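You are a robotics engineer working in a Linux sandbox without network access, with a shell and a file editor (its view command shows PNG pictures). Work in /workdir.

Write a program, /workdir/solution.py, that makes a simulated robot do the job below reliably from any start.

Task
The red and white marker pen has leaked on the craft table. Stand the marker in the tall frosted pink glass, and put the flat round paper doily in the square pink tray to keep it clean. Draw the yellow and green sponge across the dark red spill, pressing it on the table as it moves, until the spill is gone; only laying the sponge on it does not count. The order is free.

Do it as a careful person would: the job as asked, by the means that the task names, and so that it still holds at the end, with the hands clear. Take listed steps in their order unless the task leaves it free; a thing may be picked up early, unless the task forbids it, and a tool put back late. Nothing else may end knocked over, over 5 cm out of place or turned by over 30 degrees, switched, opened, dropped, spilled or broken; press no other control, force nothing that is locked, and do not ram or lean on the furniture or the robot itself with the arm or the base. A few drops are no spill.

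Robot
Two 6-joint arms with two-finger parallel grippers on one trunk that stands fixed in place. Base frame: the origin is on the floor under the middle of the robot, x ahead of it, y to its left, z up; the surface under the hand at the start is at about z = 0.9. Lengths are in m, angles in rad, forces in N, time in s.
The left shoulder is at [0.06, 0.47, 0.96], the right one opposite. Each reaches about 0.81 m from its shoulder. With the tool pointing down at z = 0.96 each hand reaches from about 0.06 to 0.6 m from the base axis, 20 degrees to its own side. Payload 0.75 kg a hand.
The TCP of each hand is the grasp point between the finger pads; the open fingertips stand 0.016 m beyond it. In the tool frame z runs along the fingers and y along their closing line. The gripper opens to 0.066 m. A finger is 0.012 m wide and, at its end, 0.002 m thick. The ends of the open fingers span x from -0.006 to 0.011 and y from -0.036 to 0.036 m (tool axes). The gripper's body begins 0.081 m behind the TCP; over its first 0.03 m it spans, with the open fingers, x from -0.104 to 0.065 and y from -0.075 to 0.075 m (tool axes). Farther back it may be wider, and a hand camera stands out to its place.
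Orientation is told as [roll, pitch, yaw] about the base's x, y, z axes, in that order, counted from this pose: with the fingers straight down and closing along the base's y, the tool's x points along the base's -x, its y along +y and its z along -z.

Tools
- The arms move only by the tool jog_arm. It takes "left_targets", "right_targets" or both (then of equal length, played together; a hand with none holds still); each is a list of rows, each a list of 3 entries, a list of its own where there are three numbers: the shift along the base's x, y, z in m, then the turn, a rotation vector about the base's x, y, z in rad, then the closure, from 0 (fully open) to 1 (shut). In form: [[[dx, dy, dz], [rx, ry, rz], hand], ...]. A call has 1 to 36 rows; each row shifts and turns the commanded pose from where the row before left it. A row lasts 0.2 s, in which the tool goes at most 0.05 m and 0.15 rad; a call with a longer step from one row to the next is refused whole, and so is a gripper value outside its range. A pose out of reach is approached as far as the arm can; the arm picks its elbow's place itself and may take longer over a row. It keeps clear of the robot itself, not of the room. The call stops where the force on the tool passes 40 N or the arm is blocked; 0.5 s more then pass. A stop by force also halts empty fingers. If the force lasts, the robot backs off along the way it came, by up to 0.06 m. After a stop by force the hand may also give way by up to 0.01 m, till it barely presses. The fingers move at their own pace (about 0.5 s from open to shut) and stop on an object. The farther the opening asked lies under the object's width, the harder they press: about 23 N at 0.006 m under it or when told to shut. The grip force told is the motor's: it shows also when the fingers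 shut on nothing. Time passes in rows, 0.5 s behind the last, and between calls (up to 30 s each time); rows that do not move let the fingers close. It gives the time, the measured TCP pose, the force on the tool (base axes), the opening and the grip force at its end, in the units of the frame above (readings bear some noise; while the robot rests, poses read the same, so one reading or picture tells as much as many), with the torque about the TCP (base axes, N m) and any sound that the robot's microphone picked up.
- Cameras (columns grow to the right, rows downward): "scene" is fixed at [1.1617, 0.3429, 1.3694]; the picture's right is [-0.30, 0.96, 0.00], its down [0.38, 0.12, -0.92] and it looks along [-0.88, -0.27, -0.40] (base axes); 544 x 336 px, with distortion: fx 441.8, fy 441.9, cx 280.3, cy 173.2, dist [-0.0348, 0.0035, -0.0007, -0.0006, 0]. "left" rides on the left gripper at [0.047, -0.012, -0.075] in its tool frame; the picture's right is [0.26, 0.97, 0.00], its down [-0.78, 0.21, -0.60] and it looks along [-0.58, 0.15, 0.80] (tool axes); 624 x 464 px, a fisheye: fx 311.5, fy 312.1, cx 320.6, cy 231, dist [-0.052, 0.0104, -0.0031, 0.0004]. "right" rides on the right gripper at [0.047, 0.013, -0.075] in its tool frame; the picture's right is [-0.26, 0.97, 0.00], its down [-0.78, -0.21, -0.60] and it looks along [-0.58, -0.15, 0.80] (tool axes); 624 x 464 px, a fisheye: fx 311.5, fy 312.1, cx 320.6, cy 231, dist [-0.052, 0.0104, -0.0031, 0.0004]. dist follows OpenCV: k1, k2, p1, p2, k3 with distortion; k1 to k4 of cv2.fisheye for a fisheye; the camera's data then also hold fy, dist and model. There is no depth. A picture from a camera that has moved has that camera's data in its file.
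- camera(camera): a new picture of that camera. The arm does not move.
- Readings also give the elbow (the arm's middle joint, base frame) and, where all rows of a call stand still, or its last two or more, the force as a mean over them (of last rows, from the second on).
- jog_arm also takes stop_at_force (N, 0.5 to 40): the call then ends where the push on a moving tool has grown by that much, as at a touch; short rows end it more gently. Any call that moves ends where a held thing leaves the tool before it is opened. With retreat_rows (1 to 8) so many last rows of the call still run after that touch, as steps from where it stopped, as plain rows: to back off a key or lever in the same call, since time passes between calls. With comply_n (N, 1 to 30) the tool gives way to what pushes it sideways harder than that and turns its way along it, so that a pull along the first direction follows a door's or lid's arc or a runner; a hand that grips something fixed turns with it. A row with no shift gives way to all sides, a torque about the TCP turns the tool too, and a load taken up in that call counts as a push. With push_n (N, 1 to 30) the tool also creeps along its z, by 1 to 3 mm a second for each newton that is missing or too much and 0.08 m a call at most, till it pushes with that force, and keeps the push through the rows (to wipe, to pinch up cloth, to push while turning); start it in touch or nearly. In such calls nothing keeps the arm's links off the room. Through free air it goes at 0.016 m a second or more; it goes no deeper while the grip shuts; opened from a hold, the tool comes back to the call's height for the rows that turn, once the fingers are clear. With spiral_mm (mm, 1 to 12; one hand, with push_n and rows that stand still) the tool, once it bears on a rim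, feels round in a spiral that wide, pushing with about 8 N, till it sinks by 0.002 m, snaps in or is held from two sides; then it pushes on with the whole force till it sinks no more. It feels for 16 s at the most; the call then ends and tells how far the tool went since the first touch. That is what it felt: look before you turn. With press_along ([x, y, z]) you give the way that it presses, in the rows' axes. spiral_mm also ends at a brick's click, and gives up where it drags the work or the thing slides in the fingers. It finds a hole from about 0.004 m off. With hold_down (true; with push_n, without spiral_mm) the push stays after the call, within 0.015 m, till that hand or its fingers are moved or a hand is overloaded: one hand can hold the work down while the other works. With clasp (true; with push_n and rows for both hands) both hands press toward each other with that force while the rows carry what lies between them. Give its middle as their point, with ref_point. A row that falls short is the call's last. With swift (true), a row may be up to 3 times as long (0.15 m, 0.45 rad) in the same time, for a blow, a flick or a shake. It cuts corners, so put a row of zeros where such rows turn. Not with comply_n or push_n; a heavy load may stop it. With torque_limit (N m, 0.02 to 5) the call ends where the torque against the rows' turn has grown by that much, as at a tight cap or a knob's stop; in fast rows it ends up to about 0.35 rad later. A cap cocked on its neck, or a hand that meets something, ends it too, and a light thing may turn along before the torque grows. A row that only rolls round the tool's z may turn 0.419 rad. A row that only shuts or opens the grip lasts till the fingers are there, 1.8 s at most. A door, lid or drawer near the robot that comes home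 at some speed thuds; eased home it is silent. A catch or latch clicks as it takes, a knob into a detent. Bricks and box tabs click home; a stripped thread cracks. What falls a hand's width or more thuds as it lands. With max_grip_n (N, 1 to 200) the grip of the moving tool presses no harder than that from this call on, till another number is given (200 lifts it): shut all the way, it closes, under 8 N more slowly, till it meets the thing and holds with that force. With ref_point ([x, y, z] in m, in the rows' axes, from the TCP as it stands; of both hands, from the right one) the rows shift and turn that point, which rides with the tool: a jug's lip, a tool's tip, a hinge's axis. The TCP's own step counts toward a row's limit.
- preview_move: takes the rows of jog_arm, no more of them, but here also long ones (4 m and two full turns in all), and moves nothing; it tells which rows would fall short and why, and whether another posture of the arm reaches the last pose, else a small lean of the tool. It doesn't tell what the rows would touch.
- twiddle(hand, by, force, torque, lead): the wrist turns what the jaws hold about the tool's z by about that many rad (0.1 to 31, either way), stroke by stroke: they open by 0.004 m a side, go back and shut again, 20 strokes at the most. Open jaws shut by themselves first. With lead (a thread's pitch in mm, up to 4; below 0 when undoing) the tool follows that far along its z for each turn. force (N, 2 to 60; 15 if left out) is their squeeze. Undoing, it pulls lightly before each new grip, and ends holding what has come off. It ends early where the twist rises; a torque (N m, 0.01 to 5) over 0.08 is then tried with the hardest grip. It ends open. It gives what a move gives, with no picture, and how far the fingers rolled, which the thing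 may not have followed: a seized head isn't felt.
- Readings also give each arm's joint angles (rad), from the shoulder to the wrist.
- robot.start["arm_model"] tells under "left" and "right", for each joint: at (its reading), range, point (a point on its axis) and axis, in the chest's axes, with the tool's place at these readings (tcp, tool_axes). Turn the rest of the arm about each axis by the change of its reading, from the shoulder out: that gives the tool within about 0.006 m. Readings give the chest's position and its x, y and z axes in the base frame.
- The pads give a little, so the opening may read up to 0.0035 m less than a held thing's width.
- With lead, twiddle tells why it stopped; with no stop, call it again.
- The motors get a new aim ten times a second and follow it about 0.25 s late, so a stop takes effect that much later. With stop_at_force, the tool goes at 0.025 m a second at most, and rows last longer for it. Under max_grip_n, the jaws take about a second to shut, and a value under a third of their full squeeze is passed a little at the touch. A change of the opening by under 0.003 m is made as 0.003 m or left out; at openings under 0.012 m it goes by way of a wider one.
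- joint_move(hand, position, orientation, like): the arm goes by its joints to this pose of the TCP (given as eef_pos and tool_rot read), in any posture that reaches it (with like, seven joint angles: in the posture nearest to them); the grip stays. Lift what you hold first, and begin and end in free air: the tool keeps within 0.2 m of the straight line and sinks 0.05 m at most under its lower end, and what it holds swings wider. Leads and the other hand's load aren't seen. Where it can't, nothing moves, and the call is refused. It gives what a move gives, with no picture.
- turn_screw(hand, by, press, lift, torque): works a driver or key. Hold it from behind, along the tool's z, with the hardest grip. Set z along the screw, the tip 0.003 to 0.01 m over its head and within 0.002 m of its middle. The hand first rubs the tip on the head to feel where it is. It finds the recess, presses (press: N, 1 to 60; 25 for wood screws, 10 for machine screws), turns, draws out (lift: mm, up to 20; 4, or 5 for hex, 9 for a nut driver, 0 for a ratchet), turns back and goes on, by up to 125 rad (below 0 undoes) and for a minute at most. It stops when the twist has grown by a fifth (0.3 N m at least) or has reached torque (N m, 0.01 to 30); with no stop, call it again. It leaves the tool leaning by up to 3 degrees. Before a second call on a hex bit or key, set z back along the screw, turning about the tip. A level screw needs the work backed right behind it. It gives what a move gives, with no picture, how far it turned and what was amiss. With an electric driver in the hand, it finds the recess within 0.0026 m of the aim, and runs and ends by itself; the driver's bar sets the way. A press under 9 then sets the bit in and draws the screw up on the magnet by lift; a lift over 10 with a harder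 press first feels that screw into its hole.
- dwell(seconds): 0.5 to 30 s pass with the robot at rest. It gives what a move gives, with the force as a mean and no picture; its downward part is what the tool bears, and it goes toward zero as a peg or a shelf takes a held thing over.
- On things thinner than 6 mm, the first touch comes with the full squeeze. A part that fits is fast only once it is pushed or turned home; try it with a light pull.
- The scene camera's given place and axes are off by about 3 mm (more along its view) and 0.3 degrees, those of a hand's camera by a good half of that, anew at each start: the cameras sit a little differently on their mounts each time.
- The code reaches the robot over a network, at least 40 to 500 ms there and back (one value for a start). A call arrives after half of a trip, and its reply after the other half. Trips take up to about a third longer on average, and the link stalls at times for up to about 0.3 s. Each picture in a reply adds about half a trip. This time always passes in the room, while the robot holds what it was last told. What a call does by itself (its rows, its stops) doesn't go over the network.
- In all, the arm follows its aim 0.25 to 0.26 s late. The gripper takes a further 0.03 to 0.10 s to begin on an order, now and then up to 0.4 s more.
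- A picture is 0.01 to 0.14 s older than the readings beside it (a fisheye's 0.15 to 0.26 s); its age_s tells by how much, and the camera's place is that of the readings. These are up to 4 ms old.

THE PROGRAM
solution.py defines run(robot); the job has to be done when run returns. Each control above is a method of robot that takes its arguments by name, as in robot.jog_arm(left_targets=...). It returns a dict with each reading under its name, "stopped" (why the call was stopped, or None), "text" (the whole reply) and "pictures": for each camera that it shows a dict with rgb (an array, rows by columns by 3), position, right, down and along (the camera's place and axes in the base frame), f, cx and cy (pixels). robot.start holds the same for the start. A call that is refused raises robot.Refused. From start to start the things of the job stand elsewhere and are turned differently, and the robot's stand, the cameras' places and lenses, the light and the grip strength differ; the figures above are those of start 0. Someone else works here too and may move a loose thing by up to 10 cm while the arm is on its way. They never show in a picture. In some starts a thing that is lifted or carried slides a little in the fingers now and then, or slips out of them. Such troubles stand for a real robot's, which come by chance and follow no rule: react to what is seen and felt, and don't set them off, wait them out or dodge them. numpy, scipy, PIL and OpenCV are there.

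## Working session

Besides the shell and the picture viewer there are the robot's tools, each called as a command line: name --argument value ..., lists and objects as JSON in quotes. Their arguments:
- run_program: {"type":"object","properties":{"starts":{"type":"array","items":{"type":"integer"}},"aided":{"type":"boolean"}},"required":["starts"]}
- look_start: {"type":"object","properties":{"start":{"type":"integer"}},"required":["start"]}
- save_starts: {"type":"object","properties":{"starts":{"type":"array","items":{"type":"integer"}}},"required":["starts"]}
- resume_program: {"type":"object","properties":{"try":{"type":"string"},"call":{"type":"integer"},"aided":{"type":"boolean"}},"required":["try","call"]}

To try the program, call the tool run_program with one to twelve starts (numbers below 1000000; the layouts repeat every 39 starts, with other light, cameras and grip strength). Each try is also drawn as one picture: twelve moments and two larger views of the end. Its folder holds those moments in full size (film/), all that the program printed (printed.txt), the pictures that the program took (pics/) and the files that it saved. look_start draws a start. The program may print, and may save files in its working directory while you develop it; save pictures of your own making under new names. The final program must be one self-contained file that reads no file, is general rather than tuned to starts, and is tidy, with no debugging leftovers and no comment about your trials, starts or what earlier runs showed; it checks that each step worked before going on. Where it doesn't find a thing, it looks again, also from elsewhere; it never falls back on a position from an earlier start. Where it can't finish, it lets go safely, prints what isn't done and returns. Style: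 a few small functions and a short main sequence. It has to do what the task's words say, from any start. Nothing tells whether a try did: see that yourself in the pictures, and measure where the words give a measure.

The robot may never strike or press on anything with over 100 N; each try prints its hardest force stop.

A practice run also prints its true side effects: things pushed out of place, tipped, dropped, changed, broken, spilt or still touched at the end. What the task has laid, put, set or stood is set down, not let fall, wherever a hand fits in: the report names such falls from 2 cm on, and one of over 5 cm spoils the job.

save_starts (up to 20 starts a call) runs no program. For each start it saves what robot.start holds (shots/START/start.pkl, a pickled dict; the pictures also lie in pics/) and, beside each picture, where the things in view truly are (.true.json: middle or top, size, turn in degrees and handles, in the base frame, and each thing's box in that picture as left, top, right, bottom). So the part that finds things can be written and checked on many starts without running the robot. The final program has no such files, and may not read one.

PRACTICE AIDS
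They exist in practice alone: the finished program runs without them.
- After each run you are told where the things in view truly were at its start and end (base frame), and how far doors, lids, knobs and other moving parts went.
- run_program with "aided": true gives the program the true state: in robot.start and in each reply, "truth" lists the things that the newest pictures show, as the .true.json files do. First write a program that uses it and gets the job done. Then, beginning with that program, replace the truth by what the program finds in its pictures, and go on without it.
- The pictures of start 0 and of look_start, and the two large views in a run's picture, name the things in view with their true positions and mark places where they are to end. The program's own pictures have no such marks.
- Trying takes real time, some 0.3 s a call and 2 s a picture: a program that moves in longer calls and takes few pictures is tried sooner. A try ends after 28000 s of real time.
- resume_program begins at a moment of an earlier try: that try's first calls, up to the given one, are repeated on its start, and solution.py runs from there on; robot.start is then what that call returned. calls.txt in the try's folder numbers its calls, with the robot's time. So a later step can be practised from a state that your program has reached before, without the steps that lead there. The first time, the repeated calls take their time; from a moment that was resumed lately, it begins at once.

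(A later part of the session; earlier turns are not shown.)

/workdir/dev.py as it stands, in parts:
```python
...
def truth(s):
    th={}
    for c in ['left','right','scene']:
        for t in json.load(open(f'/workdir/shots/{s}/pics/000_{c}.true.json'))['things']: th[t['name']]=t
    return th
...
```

```bash
cd /workdir/src; cat b_find.py; cat c_plan.py
```

```text
# ---------------------------------------------------------------- finding things

def ramp(value, low, high):
    return np.clip((value - low) / (high - low), 0, 1)


def colours(rgb):
    """How much each pixel belongs to each kind of surface, from 0 to 1."""
    smooth = cv2.GaussianBlur(rgb.astype(np.float32), (0, 0), 0.8) + 5
    red, yellow = np.log(smooth[..., 0] / smooth[..., 1]), np.log(smooth[..., 1] / smooth[..., 2])
    lit = ramp(smooth[..., 0], 80, 120)
    wood = ramp(yellow - red, 0.05, 0.17) * ramp(red, -0.15, -0.05) * lit
    inky = ramp(yellow - 0.5 * red, -0.14, -0.06)
    return {"wood": wood,
            "green": ramp(red, -0.05, -0.25) * ramp(yellow, 0.08, 0.2),
            "red": ramp(red, 0.3, 0.55) * (1 - inky),
            "ink": ramp(red, 0.3, 0.42) * inky * ramp(smooth[..., 1], 150, 120),
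            "pink": ramp(red, 0.08, 0.2) * ramp(yellow - red, 0.05, -0.03) * lit,
            "pale": ramp(red, 0.32, 0.2) * ramp(red, -0.15, -0.05) * ramp(yellow - red, 0.17, 0.05) * lit}


def evidence(views, kind, points):
    """Whether the pictures show that kind of surface at these points: 1 yes, -1 no, 0 not seen."""
    total, weights = 0.0, 0.02
    for view in views:
        if view.colours is None:
            view.colours = colours(view.rgb)
        sight = view.pose()[0] - points
        steep = np.clip(sight[..., 2] / np.linalg.norm(sight, axis=2), 0, 1)
        weight = view.sample(view.free, points) * steep ** 3
        total, weights = total + weight * (2 * view.sample(view.colours[kind], points) - 1), weights + weight
    return total / weights


def line(start, end, count=8):
    return np.linspace(start, end, count)


def ring(radius, count=24):
    return radius * np.array([toward(a)[:2] for a in np.linspace(0, 2 * np.pi, count, endpoint=False)])


def box(half_length, half_width):
    """Points on the straight sides of a rectangle."""
    half = np.concatenate([line((-0.7 * half_length, half_width), (0.7 * half_length, half_width), 6),
                           line((half_length, -0.7 * half_width), (half_length, 0.7 * half_width), 6)])
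    return np.concatenate([half, -half])


# What each thing looks like: (kind of surface, height over the table, weight, points in its own axes).
LOOKS = {
    "marker": [("red", 0.009, 1.5, line((0.03, 0), (0.064, 0))), ("pale", 0.009, 1, line((-0.05, 0), (0.018, 0))),
               ("red", 0.009, 0.3, line((-0.064, 0), (-0.061, 0), 2)),
               ("wood", 0.009, -1, box(0.065, 0.006)), ("wood", 0.009, 1.5, box(0.071, 0.012))],
    "sponge": [("green", 0.029, 1, box(0.042, 0.027)), ("green", 0.029, 0.5, box(0.025, 0.012)),
               ("green", 0.029, -1, box(0.048, 0.033))],
    "tray": [("pink", 0.021, 1, box(0.096, 0.096)), ("wood", 0.021, -0.5, box(0.096, 0.096)),
             ("pink", 0.021, -1, box(0.104, 0.104)), ("wood", 0.004, -0.5, box(0.05, 0.05))],
    "doily": [("pale", 0, 1, ring(0.077, 36)), ("pale", 0, 0.5, ring(0.045)), ("wood", 0, 1.5, ring(0.087, 36))],
    "glass": [part for z, radius in ((0.005, 0.019), (0.04, 0.021), (0.08, 0.024), (0.115, 0.026), (0.115, 0.026))
              for part in (("pale", z, 1, ring(radius - 0.003)), ("pale", z, -0.7, ring(radius + 0.003)))],
}
TURNS = {"marker": 2 * np.pi, "sponge": np.pi, "tray": np.pi / 2, "doily": 0, "glass": 0}
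REACH = np.array([0.22, -0.62]), np.array([0.62, 0.56])


class Thing:
    def __init__(self, name, x, y, yaw, fit=1.0):
        self.name, self.place, self.yaw, self.fit = name, np.array([x, y, TABLE]), yaw, fit

    def local(self, points):
        return (np.asarray(points) - self.place) @ turn(0, 0, self.yaw)

    def gap(self, points):
        """The distance of points from this thing, taken as an upright box with round corners."""
        half_length, half_width, height, corner = SIZES[self.name]
        local = self.local(points)
        beyond = np.abs(local[..., :2]) - (half_length - corner, half_width - corner)
        aside = np.linalg.norm(np.maximum(beyond, 0), axis=-1) + np.minimum(beyond.max(axis=-1), 0) - corner
        above = local[..., 2] - height
        return np.where(above > 0, np.hypot(np.maximum(aside, 0), above), aside)


SIZES = {"marker": (0.068, 0.009, 0.018, 0.005), "sponge": (0.045, 0.03, 0.032, 0.005), "tray": (0.1, 0.1, 0.022, 0.015),
         "doily": (0.085, 0.085, 0.001, 0.085), "glass": (0.026, 0.026, 0.115, 0.026)}


def match(name, views, low=REACH[0], high=REACH[1], covers=()):
    """The pose in this area at which the thing's looks best fit the pictures."""
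    pitch, corner, layers = 0.002, np.array(low[:2]) - 0.14, {}
    for kind, z, _, _ in LOOKS[name]:
        if (kind, z) not in layers:
            points = grid(corner, np.array(high[:2]) + 0.14, pitch, TABLE + z)
            layer = evidence(views, kind, points)
            for cover in covers:
                layer[cover.gap(points) < 0.004] = 0
            layers[kind, z] = cv2.GaussianBlur(layer, (0, 0), 1)

    def scores(spots, yaw):
        total = 0
        for kind, z, weight, points in LOOKS[name]:
            where = (spots[:, None] + points @ turn(0, 0, yaw)[:2, :2].T - corner) / pitch
            total += weight * ndimage.map_coordinates(layers[kind, z], where.T, order=1).mean(axis=0)
        return total / sum(abs(part[2]) for part in LOOKS[name])

    spots, yaws = grid(low, high, 0.005)[..., :2].reshape(-1, 2), np.arange(0, TURNS[name] + 0.01, 0.13)
    for step, yaw_step in ((0.0015, 0.03), (0.0004, 0.008), (0, 0)):
        table = np.array([scores(spots, yaw) for yaw in yaws])
        which, where = np.unravel_index(table.argmax(), table.shape)
        best = Thing(name, *spots[where], yaws[which], table.max())
        spots = spots[where] + step * np.mgrid[-4:5, -4:5].reshape(2, -1).T
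        yaws = best.yaw + yaw_step * np.arange(-4, 5) * (TURNS[name] > 0)
    return best


def ink_spots(views, low, high, covers):
    """The points of the table top in this area that are stained."""
    points = grid(low, high, 0.002)
    stained = evidence(views, "ink", points) > 0
    for cover in covers:
        stained &= cover.gap(points) > 0.015
    labels, count = ndimage.label(ndimage.binary_opening(stained))
    return sorted((points[labels == label] for label in range(1, count + 1)), key=len, reverse=True)


def near_edge(views, y):
    """The x at which the table begins."""
    points = grid((0.17, y - 0.25), (0.38, y + 0.25), 0.001)
    wood = ndimage.gaussian_filter1d(evidence(views, "wood", points).mean(axis=1), 2, order=1, mode="nearest")
    return points[wood.argmax(), 0, 0]


# ---------------------------------------------------------------- getting about

SURE = {"marker": 0.5, "sponge": 0.5, "tray": 0.45, "doily": 0.3, "glass": 0.27}
COVERS = {"doily": ("tray", "sponge"), "glass": ("tray",)}


def bulk(arm, position, axes, width):
    """Balls (middles, radii) that fill the arm, its hand and its load at this pose; the fingertips come first."""
    hand = [(0.002, sign * (width / 2 + y), z, radius) for y, z, radius in
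            ((0.002, 0.01, 0.008), (0.012, -0.025, 0.016), (0.02, -0.06, 0.024)) for sign in (-1, 1)]
    hand += [(0, -0.055, -0.096, 0.022), (0, 0.055, -0.096, 0.022), (0.042, 0, -0.096, 0.028), (-0.08, 0, -0.1, 0.028),
             (-0.03, 0, -0.105, 0.032), (0, 0, -0.15, 0.045), (0, 0, -HAND, 0.045), *arm.load]
    hand, q = np.array(hand), inverse(arm.side, position, axes)
    elbow = shoulder(arm.side) + UPPER_ARM * (np.sin(q[1] + ELBOW_BEND) * toward(q[0]) + np.cos(q[1] + ELBOW_BEND) * UP)
    forearm = np.linspace(position - HAND * axes[:, 2], elbow, 5)
    return np.concatenate([position + hand[:, :3] @ axes.T, forearm]), np.r_[hand[:, 3], [0.04] * 5]


class Table:
    """The two arms, and what they have seen on the table."""

    def __init__(self, robot):
        self.left, self.right = self.arms = [Arm(robot, side) for side in SIDES]
        self.things, self.homes, self.spill, self.edge = {}, {}, None, None

    def study(self):
        """Calibrate the arms and find everything."""
        views = []
        for lower in (0.0, 0.03):
            for arm in self.arms:
                park(arm)
            views += [view for arm in self.arms for view in survey(arm, lower)]
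            if calibrate(self.arms, views) < 1.0:
                break
        else:
            raise Failed("the arms could not be calibrated")
        for name in ("marker", "sponge", "tray", "glass", "doily"):
            self.things[name] = match(name, views, covers=self.covers(name))
        self.edge = near_edge(views, self.things["doily"].place[1])
        spots = ink_spots(views, (self.edge + 0.02, -0.5), (0.65, 0.5), self.others("glass", "doily"))
        self.spill = spots[0] if spots else None

    def covers(self, name):
        return [self.things[other] for other in COVERS.get(name, ())]

    def others(self, *names):
        return [thing for name, thing in self.things.items() if name not in names]

    def room(self, arm, poses, width, *ignored):
        """The least gap that the arm leaves to the things on the table at these poses."""
        balls = [bulk(arm, position, axes, width) for position, axes in poses]
        middles, radii = (np.array(part) for part in zip(*balls))
        gaps = [np.min(thing.gap(middles) - radii) for thing in self.others("doily", *ignored)]
        ground = np.where(middles[..., 0] + radii > self.edge, TABLE, PLATFORM)
        return min(*gaps, np.min((middles[..., 2] - radii - ground)[:, 6:]))

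    def travel(self, arm, position, axes, *ignored, lowest=1.1):
        """Go up, across as low as there is room for, and down to a pose."""
        start, first = arm.pose()
        turns = np.linspace(inverse(arm.side, start, first), inverse(arm.side, position, axes), 15)
        for z in np.arange(lowest, 1.25, 0.03):
            ends = [at_height(end, max(end[2], z)) for end in (start, position)]
            way = [(spot, forward(arm.side, q)[1]) for spot, q in zip(np.linspace(*ends, 15), turns)]
            if self.room(arm, way, arm.width(), *ignored) > 0.03:
                break
        if ends[0][2] > start[2] + 0.005:
            arm.move(ends[0], first)
        arm.move(ends[1], axes)
        if ends[1][2] > position[2]:
            arm.move(position, axes)

    def lookouts(self, arm, point):
        """Poses from which the hand's camera sees this point past the fingers, each from another side."""
        radial = bearing(point - shoulder(arm.side))
        for aside in (0.0, 0.9, -0.9):
            poses = []
            for lean, distance in itertools.product(np.arange(-0.2, 0.7, 0.1), (0.3, 0.27, 0.33)):
                axes = attitude(radial + aside, lean)
                poses.append((point - axes @ (0.047 - 0.2 * distance, 0, distance - 0.075), axes))
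            poses = [pose for pose in poses if ease(arm.side, *pose) > 0 and pose[0][2] > 1.07]
            yield from poses[:1]

    def refit(self, name, views, reach):
        """Find the thing in these pictures near its last place; None if it doesn't show there."""
        last = self.things[name].place
        thing = match(name, views, last - reach, last + reach, self.covers(name))
        print("   fit", name, len(views), round(thing.fit, 2), thing.place[:2].round(3), round(thing.yaw, 2), dev_truth(name))
        if thing.fit > SURE[name]:
            self.things[name] = thing
            return thing

    def find(self, arm, name, least=1):
        """Look for the thing where it was, from several sides if need be, and then on the whole table."""
        for _ in range(2):
            views = []
            for pose in self.lookouts(arm, self.things[name].place + UP * SIZES[name][2] / 2):
                self.travel(arm, *pose)
                views.append(arm.look())
                if len(views) >= least and self.refit(name, views, 0.13):
                    return self.things[name]
            park(arm)
            self.things[name] = match(name, [view for each in self.arms for view in survey(each)], covers=self.covers(name))
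        raise Failed(f"the {name} was not found")

    def best(self, arm, options, width, *ignored):
        """Of (liking, position, axes, ...) options, the one that is liked, easy to reach and roomy from above."""
        def worth(option):
            liking, position, axes = option[:3]
            way = [(position - back * axes[:, 2] + up * UP, axes) for back, up in ((0, 0), (0.03, 0), (0.06, 0), (0.06, 0.05))]
            slack, room = ease(arm.side, position, axes), self.room(arm, way, width, *ignored)
            return liking + min(slack, 0.25) + 20 * min(room, 0.025) if slack > 0 and room > 0.002 else -np.inf

        choice = max(options, key=worth, default=None)
        if choice is None or worth(choice) == -np.inf:
            raise Failed(f"the {arm.side} hand has no way to get there")
        print("   best", round(worth(choice), 2), choice[1].round(3), choice[2][:, 2].round(2))
        return choice[1:]

    def approach(self, arm, name, grips, width):
        """Bring the fingers just short of the best of the thing's grips, following it if it has been moved."""
        for _ in range(4):
            thing = self.things[name]
            position, axes, *more = self.best(arm, grips(thing), width, name)
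            arm.open(width)
            self.travel(arm, position - 0.06 * axes[:, 2], axes)
            seen = self.refit(name, [arm.look()], 0.03)
            if seen and np.linalg.norm(seen.place - thing.place) < 0.02:
                return self.best(arm, [grip for grip in grips(seen) if np.trace(grip[2].T @ axes) > 2.95], width, name)
            self.find(arm, name)
        raise Failed(f"the {name} was not where it had been seen")
```

```bash
cd /workdir/src; cat d_steps.py; cat e_doily.py; cat x_main.py; cat z_log.py
```

```text
# ---------------------------------------------------------------- the marker

PEN_HALF, PEN_GRIP = 0.0675, 0.056


def marker_grips(marker):
    for end, lean in itertools.product((0, 1), (0.25, 0.35, 0.45, 0.55, 0.7)):
        heading = marker.yaw + end * np.pi
        axes = attitude(heading, lean)
        pad = axes @ (0.003, 0, FINGERTIP - 0.008)
        position = marker.place - PEN_GRIP * toward(heading) - pad
        yield -0.05 * end - 0.4 * abs(lean - 0.45), at_height(position, TABLE + 0.003 - (axes @ (0.011, 0, FINGERTIP))[2]), axes, end


def pen_in_hand(view, pivot, along, cap_held):
    """Where the held pen's free tip is and which way it points, in the tool's axes, by its two red ends."""
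    position, axes = view.arm.pose()
    redness = np.maximum(*(colours(view.rgb)[kind] for kind in ("red", "ink")))
    marks = np.arange(-0.0665, 0.085, 0.002)
    lengthwise = -marks if cap_held else marks
    red = ((lengthwise > 0.024) | (lengthwise < -0.059)) & (marks < PEN_HALF)
    weights = np.where(red, 1.0, -0.5)
    fits = []
    for tilt, slide in itertools.product(np.arange(-0.6, 0.6, 0.01), np.arange(-0.012, 0.02, 0.001)):
        way = turn(0, tilt, 0) @ along
        back = np.cross((0, 1, 0), way)
        back *= np.sign(back @ (view.mount[0] - pivot))
        middle = pivot + (PEN_GRIP + slide) * way
        points = middle + marks[:, None] * way + 0.007 * back
        face = middle - PEN_HALF * way - np.array([[0.006], [0.012]]) * back
        seen = 2 * view.sample(redness, (position + np.concatenate([points, face]) @ axes.T)[None])[0] - 1
        fits.append((seen @ np.r_[weights, 4, -4] / (np.abs(weights).sum() + 8), middle + PEN_HALF * way, way, tilt, slide))
    fit, tip, way, tilt, slide = max(fits, key=lambda entry: entry[0])
    print("   pen", round(fit, 2), round(tilt, 2), round(slide, 3), "tip", (position + axes @ tip).round(3), (axes @ way).round(2), dev_truth("marker"))
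    if fit < 0.6:
        raise Failed("the marker is not seen in the hand")
    return tip, way


def upright(heading, way):
    """Tool axes at which a pen that points this way in the hand points straight down."""
    return attitude(heading, np.arctan2(way[2], -way[0]) - np.pi / 2)


def pick_marker(table, arm):
    table.find(arm, "marker")
    position, axes, cap_held = table.approach(arm, "marker", marker_grips, 0.045)
    arm.settle(position - 0.02 * axes[:, 2], axes, within=0.004)
    arm.settle(position, axes, within=0.003, step=0.01)
    arm.open(0)
    if not 0.012 < arm.width() < 0.022:
        raise Failed("the fingers missed the marker")
    position, axes = arm.pose()
    way = axes.T @ toward(table.things["marker"].yaw + cap_held * np.pi)
    way[1] = 0
    pivot = axes.T @ (table.things["marker"].place + 0.009 * UP - position) - PEN_GRIP * way
    pivot[1] = 0
    arm.load = [(*(pivot + reach * way), 0.012) for reach in (0.04, 0.08, 0.115)]
    arm.shift(0.05 * UP)
    return pivot, way, cap_held


def stand_marker(table):
    arm = table.right
    table.find(arm, "glass", least=2)
    pivot, along, cap_held = pick_marker(table, arm)
    tip, way = pivot + (PEN_GRIP + PEN_HALF) * along, along
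    glass = table.things["glass"]
    options = []
    for heading in np.arange(0, 2 * np.pi, 0.2):
        axes = upright(heading, way)
        high, low = (at_height(glass.place, z) - axes @ tip for z in (1.04, 0.915))
        if ease(arm.side, high, axes) > 0.1:
            options.append((min(ease(arm.side, high, axes), 0.4), low, axes, heading))
    load, arm.load = arm.load, []
    _, axes, heading = table.best(arm, options, 0.035, "marker", "glass")
    arm.load = load
    peek = axes @ (0, -0.04 * SIDES[arm.side], 0) - 0.04 * toward(heading)
    table.travel(arm, at_height(glass.place, 1.04) - axes @ tip + peek, axes, "marker", lowest=1.1)
    view = arm.look()
    tip, way = pen_in_hand(view, pivot, along, cap_held)
    table.refit("glass", [view], 0.02)
    table.things["glass"] = glass
    axes = upright(heading, way)
    arm.settle(at_height(glass.place, 1.03) - axes @ tip, axes)
    pen_in_hand(arm.look(), pivot, along, cap_held)
    arm.settle(at_height(glass.place, 0.98) - axes @ tip, axes, within=0.004)
    arm.settle(at_height(glass.place, 0.915) - axes @ tip, axes, within=0.004)
    arm.look()
    arm.load = []
    arm.open(0.04)
    arm.shift(-0.05 * axes[:, 2] + 0.02 * UP)
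    arm.shift(0.06 * UP)
    table.travel(arm, *next(table.lookouts(arm, glass.place + 0.08 * UP)), lowest=1.16)
    arm.look()


# ---------------------------------------------------------------- the spill

def sponge_grips(sponge, leans=(0.0, 0.15, 0.3, 0.45)):
    for end, lean in itertools.product((0, 1), leans):
        axes = attitude(sponge.yaw + end * np.pi, lean)
        yield -0.1 * lean, sponge.place + 0.02 * UP - axes @ (0.003, 0, FINGERTIP - 0.009), axes, lean


def wipe_spill(table):
    arm = table.right if table.spill.mean(axis=0)[1] < 0.02 else table.left
    table.find(arm, "sponge")
    position, axes, lean = table.approach(arm, "sponge", lambda s: sponge_grips(s, (0.35,)), FULL_OPENING)
    arm.settle(position + 0.03 * UP, axes, within=0.0015)
    arm.look()
    arm.settle(position, axes, within=0.003, step=0.01)
    arm.look()
    arm.open(0.045)
    home, home_axes = arm.pose()
    grip = home_axes.T @ (table.things["sponge"].place - home)
    arm.shift(0.04 * UP)
    middle = (table.spill.max(axis=0) + table.spill.min(axis=0)) / 2
    print("   spill", middle, np.ptp(table.spill, axis=0))
    axes = attitude(bearing(middle - shoulder(arm.side)), lean)
    for lane in (-0.02, 0.02):
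        start = middle + (0.06, lane, 0)
        table.travel(arm, start + 0.03 * UP - axes @ grip, axes, "sponge", "marker", lowest=0.96)
        arm.settle(start + 0.005 * UP - axes @ grip, axes, within=0.004)
        arm.shift(-0.015 * UP, step=0.005)
        arm.shift((-0.12, 0, 0), step=0.015)
        arm.shift(0.05 * UP)
        table.travel(arm, *next(table.lookouts(arm, middle)), "sponge", "marker", lowest=0.96)
        arm.look()
    table.travel(arm, home + 0.03 * UP, home_axes, "sponge", "marker", lowest=0.96)
    arm.settle(home, home_axes, within=0.003)
    arm.open()
    arm.shift(0.08 * UP)


# ---------------------------------------------------------------- the doily

DOILY_RADIUS, INSIDE_EDGE = 0.085, 0.035


def doily_route(table):
    """Points on the doily's way to the place at the table's edge where it has most room."""
    doily, home = table.things["doily"], table.homes["tray"]

    def worth(way):
        room = min(home.gap(way[-1]), *(thing.gap(way).min() for thing in table.others("doily", "tray"))) - DOILY_RADIUS
        return min(room, 0.02) - 0.04 * np.linalg.norm(way[-1] - way[0])

    return max((np.linspace(doily.place, (table.edge + INSIDE_EDGE, y, TABLE), 12) for y in np.arange(-0.08, 0.25, 0.01)), key=worth)


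def tray_grips(tray, doily, goal):
    """Pinches on the walls that face the doily, which can be kept up until the tray has reached the goal."""
    for side, along, lean in itertools.product(range(4), (-1, 1), (0.0, 0.15, 0.3, 0.45)):
        out = tray.yaw + side * np.pi / 2
        facing = toward(out) @ toward(bearing(doily.place - tray.place))
        axes = attitude(out + along * np.pi / 2, lean)
        position = tray.place + 0.096 * toward(out) + 0.008 * UP - axes @ (0.011, 0, FINGERTIP)
        if facing > 0.3 and ease("left", position + goal - tray.place, axes) > 0:
            yield facing - 0.2 * lean, position, axes


def move_tray(table, goal):
    arm = table.left
    position, axes = table.approach(arm, "tray", lambda tray: tray_grips(tray, table.things["doily"], goal), 0.035)
    arm.settle(position + 0.025 * UP, axes, within=0.004)
    arm.settle(position, axes, within=0.003, step=0.01)
    arm.open(0)
    print("   wall", arm.width())
    arm.look()
    shift = goal - table.things["tray"].place
    arm.settle(position + 0.012 * UP, axes, within=0.004, step=0.01)
    arm.move(position + shift + 0.012 * UP, axes, step=0.015)
    arm.settle(position + shift, axes, within=0.004, step=0.01)
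    arm.open(0.03)
    arm.shift(0.06 * UP)
    arm.open()
    table.things["tray"].place = goal
    table.find(arm, "tray")


def clear_route(table, route):
    tray = table.find(table.left, "tray")
    if tray.gap(route).min() > DOILY_RADIUS + 0.002:
        return
    for distance, way in itertools.product(np.arange(0.02, 0.16, 0.01), (1.57, 1.3, 1.8, 1.0)):
        shift = distance * toward(way)
        if tray.gap(route - shift).min() > DOILY_RADIUS + 0.012:
            return move_tray(table, tray.place + shift)


def doily_presses(doily, goal):
    radial = bearing((doily.place + goal) / 2 - shoulder("left"))
    for aside, lean in itertools.product((0, -0.5, 0.5), (0.0, 0.15, 0.3, 0.45)):
        axes = attitude(radial + aside, lean)
        position = doily.place - axes @ (0.011, 0, FINGERTIP)
        if ease("left", position + goal - doily.place, axes) > 0:
            yield -0.3 * lean - 0.1 * abs(aside), position, axes


def slide_doily(table, goal):
    arm = table.left
    position, axes = table.approach(arm, "doily", lambda doily: doily_presses(doily, goal), FULL_OPENING)
    arm.open(0)
    arm.settle(position + 0.008 * UP, axes, within=0.003)
    arm.shift(-0.02 * UP, step=0.005)
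    for _ in range(2):
        arm.shift(at_height(position + goal - table.things["doily"].place - arm.pose()[0], 0), step=0.012)
    arm.shift(0.06 * UP)
    arm.open()
    table.things["doily"].place = goal
    return table.find(arm, "doily")


def sideways(heading, pitch):
    """Tool axes with the fingers one above the other, pointing to the heading and down by the pitch."""
    return attitude(heading, np.pi / 2 - pitch, np.pi / 2)


def pick_doily(table, doily):
    arm, options = table.left, []
    for heading in np.arange(-0.5, 0.51, 0.1):
        axes = sideways(heading, 0.25)
        tips = doily.place - toward(heading) * (doily.place[0] - table.edge + 0.012 + 0.01 * abs(heading)) / np.cos(heading)
        options.append((-0.3 * abs(heading), tips - FINGERTIP * axes[:, 2], axes, heading))
    position, axes, heading = table.best(arm, options, 0.0)
    arm.open(0.045)
    table.travel(arm, position - 0.06 * toward(heading) + 0.07 * UP, axes)
    arm.settle(position - 0.06 * toward(heading), axes, within=0.004)
    arm.look()
    arm.settle(position, axes, within=0.003, step=0.012)
    arm.look()
    arm.open(0)
    print("   pinch", arm.width())
    ahead = np.linalg.norm((doily.place - arm.pose()[0] - FINGERTIP * axes[:, 2])[:2])
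    arm.shift(0.08 * UP)
    arm.look()
    table.left.robot.camera(camera="scene")
    return ahead


PITCH = 0.7


def lay_doily(table, ahead):
    arm, tray, options = table.left, table.things["tray"], []
    for heading in bearing(tray.place - shoulder("left")) + np.arange(0.3, 2.2, 0.15):
        axes = sideways(heading, PITCH)
        position = tray.place - ahead * toward(heading) + 0.022 * UP - FINGERTIP * axes[:, 2]
        options.append((-0.1 * np.abs(inverse("left", position, axes) - arm.joints()).max(), position, axes, heading))
    position, axes, heading = table.best(arm, options, 0.0, "tray")
    table.travel(arm, position + 0.07 * UP, axes, "tray", lowest=1.0)
    table.left.robot.camera(camera="scene")
    arm.settle(position, axes, within=0.003, step=0.01)
    table.left.robot.camera(camera="scene"); print("   low", dev_doily())
    arm.open(0.02)
    table.left.robot.camera(camera="scene"); print("   open", dev_doily())
    arm.shift(-0.045 * toward(heading) + 0.025 * UP, step=0.008)
    table.left.robot.camera(camera="scene"); print("   back", dev_doily())
    arm.shift(0.08 * UP)
    arm.open()
    table.travel(arm, *next(table.lookouts(arm, tray.place)))
    arm.look()


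def put_doily(table):
    table.find(table.left, "doily")
    route = doily_route(table)
    print("   route", route[-1])
    clear_route(table, route)
    doily = slide_doily(table, route[-1])
    if np.linalg.norm(table.things["tray"].place - table.homes["tray"].place) > 0.03:
        move_tray(table, table.homes["tray"].place)
    lay_doily(table, pick_doily(table, doily))


def run(robot):
    table = Table(robot)
    table.study()
    table.homes = {n: Thing(n, *t.place[:2], t.yaw) for n, t in table.things.items()}
    print('edge', table.edge)
    for step in (put_doily,):
        try:
            step(table)
        except Failed as e:
            print('FAILED', e)
            for arm in table.arms: arm.load = []; arm.open()
        for arm in table.arms: park(arm)


# ---- development logging (not part of the final program)
import pickle as _pk, time as _tm
np.set_printoptions(precision=4, suppress=True, linewidth=200)
LOG = []; TRUTH = {}
class Spy:
    def __init__(s, robot):
        s.r = robot; s.start = robot.start; s.Refused = robot.Refused; s.n = 0; s.arms = []; s.note(robot.start); s.calls = open('moves.txt', 'w')
    def note(s, r):
        for t in r.get('truth', []) or []: TRUTH[t['name']] = t
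    def __getattr__(s, name):
        def call(**k):
            r = getattr(s.r, name)(**k); s.n += 1; s.note(r)
            if name == 'camera':
                pic = {a: b for a, b in r['pictures'][k['camera']].items() if a != 'rgb'}
                arm = [a for a in s.arms if a.side == k['camera']]
                LOG.append(dict(n=s.n, cam=k['camera'], pic=pic, truth=dict(TRUTH), reading={a: b for a, b in arm[0].reading.items() if a != 'pictures'} if arm else None,
                                errors=[a.errors.copy() for a in s.arms]))
                _pk.dump(LOG, open('log.pkl', 'wb'))
                print(s.n, 'camera', k['camera'], file=s.calls, flush=True)
            elif name == 'jog_arm':
                h = 'left' if 'left_targets' in k else 'right'
                a = [a for a in s.arms if a.side == h][0]; old = a.reading; a.reading = r; p, R = a.pose(); a.reading = old
                print(s.n, h[0], f"t={r['time_s']:.1f}", len(k[h + '_targets']), p, R[:, 2].round(2), 'F', r[h + '_contact_force'], 'w', r[h + '_grip_width'], r[h + '_finger_force'],
                      r['stopped'] or '', r.get('sound', ''), file=s.calls, flush=True)
            return r
        return call
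_init = Arm.__init__
def _spy_init(self, robot, side):
    _init(self, robot, side)
    if isinstance(robot, Spy): robot.arms.append(self)
Arm.__init__ = _spy_init
if 'run' in globals():
    _run = run
    def run(robot): _run(Spy(robot))
def dev_truth(name):
    t = TRUTH.get({'marker': 'marker pen', 'sponge': 'sponge', 'tray': 'doily tray', 'doily': 'flat paper doily', 'glass': 'frosted glass'}[name])
    return '' if not t else f"true {t['centre']} {t.get('yaw', '')} {t.get('tilt', '')}"
def dev_doily():
    d, t = TRUTH.get('flat paper doily'), TRUTH.get('doily tray')
    return '' if not d else f"{(np.array(d['centre']) - [*t['centre'][:2], 0.9]).round(3)} top {d['top_z']} open {d['lies_open']} z {[c[2] for c in d['own_corners']]}"
```

```bash
cd /workdir; ls -la; cat mk.sh; cat off.py; cat pv.py; cat dev.py; cat ev.py; ls tries 2>/dev/null | tail -20; nproc
```

```text
total 136732
drwxr-xr-x  7 agent agent     4096 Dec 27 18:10 .
drwxr-xr-x 22 root  root      4096 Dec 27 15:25 ..
-rw-r--r--  1 agent agent     1726 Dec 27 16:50 ba.py
-rw-r--r--  1 agent agent     2405 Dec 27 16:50 ba2.py
-rw-r--r--  1 agent agent     2271 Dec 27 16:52 ba3.py
-rw-r--r--  1 agent agent     1139 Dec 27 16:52 ba4.py
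-rw-r--r--  1 agent agent     3874 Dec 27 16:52 baT_0.pkl
-rw-r--r--  1 agent agent     3874 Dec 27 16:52 baT_1.pkl
-rw-r--r--  1 agent agent     3874 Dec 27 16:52 baT_12.pkl
-rw-r--r--  1 agent agent     3874 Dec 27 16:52 baT_22.pkl
-rw-r--r--  1 agent agent 34280612 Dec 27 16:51 ba_0.pkl
-rw-r--r--  1 agent agent 34799164 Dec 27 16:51 ba_1.pkl
-rw-r--r--  1 agent agent 34402868 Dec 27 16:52 ba_12.pkl
-rw-r--r--  1 agent agent 34674614 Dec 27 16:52 ba_22.pkl
-rw-r--r--  1 agent agent  1680393 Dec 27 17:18 col.pkl
-rw-r--r--  1 agent agent     2474 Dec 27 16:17 dev.py
-rw-r--r--  1 agent agent     1081 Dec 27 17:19 ev.py
-rw-r--r--  1 agent agent     1463 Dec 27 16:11 fitbox.py
-rw-r--r--  1 agent agent     1876 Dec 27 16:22 kin.py
-rwxr-xr-x  1 agent agent      178 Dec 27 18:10 mk.sh
-rw-r--r--  1 agent agent     1246 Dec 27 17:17 off.py
-rw-r--r--  1 agent agent     1144 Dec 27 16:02 ov.py
drwxr-xr-x  2 agent agent     4096 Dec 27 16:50 pics
-rw-r--r--  1 agent agent      790 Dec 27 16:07 pv.py
drwxr-xr-x 37 agent agent     4096 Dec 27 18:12 runs
drwxr-xr-x 42 agent agent     4096 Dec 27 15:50 shots
-rw-r--r--  1 agent agent    41292 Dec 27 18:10 solution.py
drwxr-xr-x  2 agent agent     4096 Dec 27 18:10 src
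drwxr-xr-x  3 agent agent     4096 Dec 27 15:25 start0
-rw-r--r--  1 agent agent     1030 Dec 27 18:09 t.py
-rw-r--r--  1 agent agent     2374 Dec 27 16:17 tilt.py
-rw-r--r--  1 agent agent      804 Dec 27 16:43 x1.py
-rw-r--r--  1 agent agent     3347 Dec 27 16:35 xlib.py
#!/bin/bash
cd /workdir; cat src/a_core.py src/b_find.py src/c_plan.py src/d_steps.py src/e_doily.py src/${1:-x_main}.py src/z_log.py > solution.py; python3 -c "import solution"
"""offline replay helpers"""
import sys,glob,pickle,os,types,numpy as np,cv2
from dev import sheet
np.set_printoptions(precision=4,suppress=True,linewidth=200)
def lib(*parts):
    m=types.ModuleType('sol'); src=''.join(open(f'/workdir/src/{p}.py').read() for p in parts); exec(compile(src,'sol','exec'),m.__dict__); return m
class R: start=None
def replay(S,run,final=True):
    d=sorted(glob.glob(f'/workdir/runs/{run}'))[-1]; L=pickle.load(open(d+'/log.pkl','rb'))
    fs=sorted(f for f in glob.glob(d+'/pics/*.png') if not os.path.basename(f).startswith('000'))
    arms=[S.Arm(R,s) for s in S.SIDES]; views=[]
    for e,f in zip(L,fs):
        if e['cam']=='scene': continue
        assert e['cam'] in os.path.basename(f)
        a=arms[e['cam']=='right']; a.reading=e['reading']; pic=dict(e['pic']); pic['rgb']=cv2.imread(f)[...,::-1]
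        v=S.View(a,pic); v.truth=e['truth']; v.name=os.path.basename(f)[:-4]; v.file=f; views.append(v)
    for a,e in zip(arms,L[-1]['errors']): a.errors=e
    return arms,views
def surveys(): return sorted((os.path.basename(d) for d in glob.glob('/workdir/runs/01[2345]_*') if os.path.exists(d+'/log.pkl')),key=lambda n:int(n.split('start')[1]))
def show(im): return np.ascontiguousarray(im[::-1,::-1])
import sys,glob,cv2,numpy as np,os
from dev import sheet
# pv.py run cam [ncols] [scale] [slice]
run=sorted(glob.glob(f'/workdir/runs/{sys.argv[1]}*'))[-1]; cam=sys.argv[2]
n=int(sys.argv[3]) if len(sys.argv)>3 else 3; sc=float(sys.argv[4]) if len(sys.argv)>4 else 0.75
fs=sorted(f for f in glob.glob(f'{run}/pics/*.png') if any(f.endswith('_'+c+'.png') for c in cam.split(',')))
if len(sys.argv)>5: fs=eval(f'fs[{sys.argv[5]}]')
ims=[cv2.imread(f) for f in fs]; H=max(i.shape[0] for i in ims); W=max(i.shape[1] for i in ims)
ims=[cv2.resize(cv2.copyMakeBorder(i,0,H-i.shape[0],0,W-i.shape[1],0),None,fx=sc,fy=sc,interpolation=cv2.INTER_AREA if sc<1 else cv2.INTER_CUBIC) for i in ims]
sheet(ims,n,'/workdir/pics/v.png',[os.path.basename(f)[:-4] for f in fs],rgb=False); print(run,len(fs))
import json,pickle,numpy as np,cv2
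def load(s): return pickle.load(open(f'/workdir/shots/{s}/start.pkl','rb'))
def truth(s):
    th={}
    for c in ['left','right','scene']:
        for t in json.load(open(f'/workdir/shots/{s}/pics/000_{c}.true.json'))['things']: th[t['name']]=t
    return th
def project(p,P):
    P=np.asarray(P,float); R=np.array([p['right'],p['down'],p['along']]); q=(P-p['position'])@R.T
    k=p['dist']
    if p['model']=='fisheye':
        r=np.hypot(q[...,0],q[...,1])+1e-12; t=np.arctan2(r,q[...,2]); td=t*(1+k[0]*t**2+k[1]*t**4+k[2]*t**6+k[3]*t**8)
        x=q[...,0]/r*td;y=q[...,1]/r*td
    else:
        z=np.maximum(q[...,2],1e-3);a=q[...,0]/z;b=q[...,1]/z;r2=np.minimum(a*a+b*b,2);g=1+k[0]*r2+k[1]*r2**2+k[4]*r2**3
        x=a*g+2*k[2]*a*b+k[3]*(r2+2*a*a);y=b*g+k[2]*(r2+2*b*b)+2*k[3]*a*b
    return np.stack([p['f']*x+p['cx'],p['fy']*y+p['cy']],-1)
def top(p,z=0.9,x0=0.15,x1=0.75,y0=-0.62,y1=0.62,res=0.002):
    X,Y=np.meshgrid(np.arange(x1,x0,-res),np.arange(y1,y0,-res),indexing='ij')
    uv=project(p,np.stack([X,Y,X*0+z],-1)).astype(np.float32)
    return cv2.remap(np.ascontiguousarray(p['rgb']),uv[...,0],uv[...,1],cv2.INTER_LINEAR)
def sheet(ims,n,path,labels=None,rgb=True):
    ims=[np.ascontiguousarray(i[...,::-1] if rgb else i).copy() for i in ims]
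    if labels is not None:
        for i,l in zip(ims,labels): cv2.putText(i,str(l),(5,20),0,0.6,(0,255,0),2)
    while len(ims)%n: ims.append(np.zeros_like(ims[0]))
    cv2.imwrite(path,np.vstack([np.hstack(ims[i:i+n]) for i in range(0,len(ims),n)]))
import glob
from scipy.spatial.transform import Rotation as Rot
from scipy.optimize import least_squares
np.set_printoptions(precision=4,suppress=True,linewidth=200)
def runpic(run,name):
    r=sorted(glob.glob(f'/workdir/runs/{run}*'))[-1]
    p=json.load(open(f'{r}/pics/{name}.json')); p={k:(np.array(v) if isinstance(v,list) else v) for k,v in p.items()}
    p['rgb']=cv2.imread(f'{r}/pics/{name}.png')[...,::-1].copy(); return p
def rays(p,uv):
    K=np.array([[p['f'],0,p['cx']],[0,p['fy'],p['cy']],[0,0,1]]); uv=np.asarray(uv,float).reshape(-1,1,2)
    n=(cv2.fisheye.undistortPoints(uv,K,np.array(p['dist'])) if p['model']=='fisheye' else cv2.undistortPoints(uv,K,np.array(p['dist']))).reshape(-1,2)
    d=np.c_[n,np.ones(len(n))]@np.array([p['right'],p['down'],p['along']]); return d/np.linalg.norm(d,axis=1)[:,None]
def hit(p,uv,z=0.9):
    d=rays(p,uv); return p['position']+d*((z-p['position'][2])/d[:,2])[:,None]
from off import *
import time
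S=lib('a_core','b_find')
N={'marker':'marker pen','sponge':'sponge','tray':'doily tray','doily':'flat paper doily','glass':'frosted glass'}
def tyaw(t):
    if 'yaw' in t: return np.radians(t['yaw'])
    c=np.array(t['corners']); e=[c[1]-c[0]+c[2]-c[3],c[2]-c[1]+c[3]-c[0]]; e=max(e,key=lambda v:np.linalg.norm(v[:2])); return np.arctan2(e[1],e[0])
def err(th,T):
    t=T[N[th.name]]; d=(th.place-t['centre'])[:2]*1000; per=S.TURNS[th.name]; a=0 if per==0 else np.degrees((th.yaw-tyaw(t)+per/2)%per-per/2)
    return f"{th.name[:3]} {th.fit:.2f} {d[0]:4.0f}{d[1]:4.0f}{a:4.0f} |"
def one(r):
    arms,views=replay(S,r); T=views[-1].truth; out=[]; f={}; t0=time.time()
    for k in ('marker','sponge','tray','glass','doily'):
        f[k]=S.match(k,views,covers=[f['tray'],f['sponge']] if k=='doily' else [f['tray']] if k=='glass' else []); out.append(err(f[k],T))
    return f'{r:12s} '+' '.join(out)+f' {time.time()-t0:.0f}s'
if __name__=='__main__':
    from multiprocessing import Pool
    for l in Pool(2).imap(one,surveys()): print(l,flush=True)
2
```

```bash
cd /workdir; ls runs; cat t.py; python3 - <<'E'
from dev import *
T=truth(0)
for k,v in T.items(): print(k,{a:b for a,b in v.items() if a not in('box',)})
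N={'marker':'marker pen','sponge':'sponge','tray':'doily tray','doily':'flat paper doily','glass':'frosted glass'}
for s in range(39):
    T=truth(s); o=[]
    for n,k in N.items():
        t=T.get(k)
        o.append(f"{n[:3]} {t['centre'][0]:.2f} {t['centre'][1]:5.2f} {t.get('yaw',0):4.0f}" if t else n[:3]+' none')
    print(f'{s:2d}',' | '.join(o))
E
```

```text
003_start1
004_start1
005_start1
006_start1
007_start1
008_start20
008_start21
008_start31
009_start0
009_start22
010_start0
011_start0
011_start1
011_start12
011_start22
012_start0
012_start1
012_start12
012_start22
013_start10
013_start11
013_start13
013_start14
013_start2
013_start3
013_start4
013_start5
013_start6
013_start7
013_start8
013_start9
014_start0
014_start6
015_start0
015_start7
from off import *
S=lib('a_core','b_find','c_plan')
for edge in (0.23,0.28):
  for roll in (1,-1):
    print('edge',edge,'roll',roll,'headings',np.arange(-0.6,0.61,0.3))
    for y in np.arange(-0.15,0.36,0.07):
        row=[]
        for h in np.arange(-0.6,0.61,0.3):
            A=S.attitude(h,np.pi/2-0.25,roll*np.pi/2); p=np.array([edge-0.028,y,0.905]); q=p-0.06*S.toward(h)
            w=(p-0.2*A[:,2]-S.shoulder('left'))
            row.append(f"{min(S.ease('left',p,A),S.ease('left',q,A),S.ease('left',p+[0,0,0.1],A)):5.2f}({np.hypot(*w[:2]):.2f})")
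        print(f'  y {y:5.2f}',*row)
A=S.attitude(-0.2,np.pi/2-0.35,np.pi/2); print(S.inverse('left',np.array([0.25,0.12,0.905]),A))
for t in ((0.37,0.32),(0.42,0.12),(0.55,0.22),(0.48,0.44),(0.39,0.44),(0.35,0.25)):
    row=[]
    for h in np.arange(-1.5,1.51,0.375):
        A=S.attitude(h,np.pi/2-0.5,np.pi/2); p=np.array([*t,0.93])-0.06*S.toward(h); w=(p-0.2*A[:,2]-S.shoulder('left')); row.append(f"{S.ease('left',p,A):5.2f}({np.hypot(*w[:2]):.2f})")
    print(t,*row)
marker pen {'name': 'marker pen', 'centre': [0.539, -0.223, 0.909], 'size': [0.135, 0.02, 0.018], 'yaw': -1.0, 'tilt': 0, 'foot_top_z': [0.9, 0.918]}
pink tumbler {'name': 'pink tumbler', 'top': [0.32, -0.364, 0.909], 'size': [0.03, 0.03], 'yaw': -69.0}
flat paper doily {'name': 'flat paper doily', 'centre': [0.43, 0.049, 0.9], 'corners': [[0.38, -0.02, 0.9], [0.499, 0.0, 0.9], [0.479, 0.118, 0.9], [0.36, 0.098, 0.9]], 'top_z': 0.9, 'own_corners': [[0.479, 0.118, 0.9], [0.36, 0.098, 0.9], [0.38, -0.02, 0.9], [0.499, 0.0, 0.9]], 'lies_open': 1.0}
doily tray {'name': 'doily tray', 'centre': [0.484, 0.179, 0.911], 'size': [0.2, 0.2, 0.022], 'yaw': 76.0, 'tilt': 0, 'foot_top_z': [0.9, 0.922]}
sponge {'name': 'sponge', 'centre': [0.337, -0.153, 0.916], 'corners': [[0.324, -0.205, 0.903], [0.39, -0.145, 0.917], [0.35, -0.101, 0.903], [0.284, -0.161, 0.903]], 'top_z': 0.932}
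frosted glass {'name': 'frosted glass', 'centre': [0.32, -0.364, 0.958], 'size': [0.052, 0.051, 0.115], 'yaw': -69.0, 'tilt': 0, 'foot_top_z': [0.9, 1.015]}
hanging ribbon {'name': 'hanging ribbon', 'centre': [0.632, -0.457, 0.921], 'corners': [[0.683, -0.523, 0.976], [0.713, -0.5, 0.977], [0.554, -0.362, 0.9], [0.546, -0.488, 0.9]], 'top_z': 0.993, 'own_corners': [[0.531, -0.392, 0.9], [0.554, -0.362, 0.9], [0.582, -0.497, 0.9], [0.546, -0.488, 0.9]], 'lies_open': 0.54}
 0 mar 0.54 -0.22   -1 | spo 0.34 -0.15    0 | tra 0.48  0.18   76 | doi 0.43  0.05    0 | gla 0.32 -0.36  -69
 1 mar 0.47 -0.26  141 | spo 0.34 -0.07    0 | tra 0.45  0.30  -70 | doi 0.43  0.05    0 | gla 0.33 -0.42   96
 2 mar 0.54 -0.30 -148 | spo 0.38 -0.11    0 | tra 0.55  0.23  -66 | doi 0.43  0.05    0 | gla 0.37 -0.33 -101
 3 mar 0.34 -0.31 -150 | spo 0.34 -0.09    0 | tra 0.42  0.12 -145 | doi 0.38 -0.00    0 | gla 0.43 -0.43   78
 4 mar 0.32 -0.28  111 | spo 0.26 -0.06    0 | tra 0.48  0.34  -15 | doi 0.38  0.05    0 | gla 0.30 -0.40  128
 5 mar 0.30 -0.21 -174 | spo 0.29 -0.05    0 | tra 0.39  0.17   81 | doi 0.38  0.05    0 | gla 0.32 -0.41 -146
 6 mar 0.36 -0.17 -173 | spo 0.27 -0.03    0 | tra 0.47  0.21   64 | doi 0.38  0.10    0 | gla 0.34 -0.27  105
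 7 mar 0.50 -0.28   93 | spo 0.35 -0.17    0 | tra 0.44  0.30  -45 | doi 0.38  0.05    0 | gla 0.36 -0.43  105
 8 mar 0.44 -0.29 -137 | spo 0.35 -0.03    0 | tra 0.48  0.24   61 | doi 0.43  0.05    0 | gla 0.33 -0.35  173
 9 mar 0.48 -0.18 -162 | spo 0.34 -0.18    0 | tra 0.42  0.39   67 | doi 0.38  0.10    0 | gla 0.36 -0.37  -55
10 mar 0.39 -0.24  170 | spo 0.30 -0.07    0 | tra 0.47  0.28 -139 | doi 0.38  0.10    0 | gla 0.44 -0.43  110
11 mar 0.33 -0.02  177 | spo 0.33  0.09    0 | tra 0.49  0.44   42 | doi 0.38  0.30    0 | gla 0.38 -0.22  150
12 mar 0.34 -0.14 -148 | spo 0.32 -0.02    0 | tra 0.42  0.36   74 | doi 0.43  0.05    0 | gla 0.43 -0.30   67
13 mar 0.30 -0.22  -89 | spo 0.31 -0.08    0 | tra 0.44  0.27 -164 | doi 0.43  0.05    0 | gla 0.45 -0.40  -15
14 mar 0.47 -0.18   55 | spo 0.27 -0.10    0 | tra 0.37  0.32  -60 | doi 0.38  0.10    0 | gla 0.31 -0.40   78
15 mar 0.42 -0.27   86 | spo 0.33 -0.10    0 | tra 0.43  0.30 -166 | doi 0.38  0.10    0 | gla 0.31 -0.33 -175
16 mar 0.51 -0.30  162 | spo 0.34 -0.18    0 | tra 0.53  0.15   32 | doi 0.43  0.00    0 | gla 0.49 -0.53 -163
17 mar 0.41 -0.32  143 | spo 0.29 -0.16    0 | tra 0.51  0.24   77 | doi 0.38  0.00    0 | gla 0.30 -0.40  163
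18 mar 0.44 -0.15 -176 | spo 0.31 -0.13    0 | tra 0.35  0.21  124 | doi 0.38  0.10    0 | gla 0.39 -0.35   26
19 mar 0.46 -0.36   31 | spo 0.38 -0.18    0 | tra 0.53  0.33 -163 | doi 0.43  0.05    0 | gla 0.35 -0.35 -115
20 mar 0.35 -0.33 -160 | spo 0.28 -0.21    0 | tra 0.37  0.11   53 | doi 0.38 -0.00    0 | gla 0.35 -0.43  -85
21 mar 0.30 -0.25  151 | spo 0.27 -0.09    0 | tra 0.35  0.18   15 | doi 0.38  0.10    0 | gla 0.42 -0.27   66
22 mar 0.50 -0.23   42 | spo 0.30 -0.23    0 | tra 0.40  0.34   -8 | doi 0.43  0.05    0 | gla 0.39 -0.34 -123
23 mar 0.40 -0.33 -131 | spo 0.31 -0.14    0 | tra 0.36  0.19    7 | doi 0.38  0.00    0 | gla 0.25 -0.41  -89
24 mar 0.40 -0.26   -4 | spo 0.34 -0.14    0 | tra 0.48  0.14   -8 | doi 0.38 -0.00    0 | gla 0.36 -0.37   31
25 mar 0.47 -0.23   17 | spo 0.29 -0.04    0 | tra 0.50  0.34 -117 | doi 0.38  0.10    0 | gla 0.27 -0.32 -174
26 mar 0.44 -0.29 -148 | spo 0.29 -0.13    0 | tra 0.50  0.24  -36 | doi 0.38  0.05    0 | gla 0.28 -0.32  -42
27 mar 0.51 -0.23 -170 | spo 0.29 -0.17    0 | tra 0.44  0.26   76 | doi 0.38  0.05    0 | gla 0.41 -0.47  150
28 mar 0.35  0.01  127 | spo 0.30  0.16    0 | tra 0.41  0.42  162 | doi 0.38  0.30    0 | gla 0.36 -0.23 -168
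29 mar 0.44 -0.18   92 | spo 0.32 -0.16    0 | tra 0.46  0.31   24 | doi 0.43  0.05    0 | gla 0.36 -0.31   33
30 mar 0.56 -0.20   18 | spo 0.39 -0.08    0 | tra 0.44  0.14   56 | doi 0.43  0.05    0 | gla 0.36 -0.38  123
31 mar 0.46 -0.37   79 | spo 0.34 -0.12    0 | tra 0.43  0.14  -12 | doi 0.43  0.05    0 | gla 0.32 -0.43  166
32 mar 0.29 -0.25   13 | spo 0.35 -0.04    0 | tra 0.37  0.28 -102 | doi 0.38  0.10    0 | gla 0.36 -0.35  177
33 mar 0.42 -0.24  126 | spo 0.28 -0.21    0 | tra 0.40  0.30  179 | doi 0.38  0.05    0 | gla 0.27 -0.45  126
34 mar 0.39 -0.34   31 | spo 0.34 -0.06    0 | tra 0.54  0.19  -92 | doi 0.43  0.00    0 | gla 0.48 -0.51  -46
35 mar 0.42 -0.23 -161 | spo 0.28 -0.03    0 | tra 0.38  0.23  142 | doi 0.38  0.05    0 | gla 0.31 -0.39   31
36 mar 0.34  0.01  136 | spo 0.31  0.18    0 | tra 0.41  0.39  158 | doi 0.38  0.30    0 | gla 0.30 -0.22   41
37 mar 0.32 -0.27  -24 | spo 0.31 -0.05    0 | tra 0.38  0.35  -79 | doi 0.38  0.05    0 | gla 0.28 -0.37  -27
38 mar 0.43 -0.24  143 | spo 0.32 -0.01    0 | tra 0.49  0.31 -129 | doi 0.43  0.05    0 | gla 0.55 -0.30 -143
```

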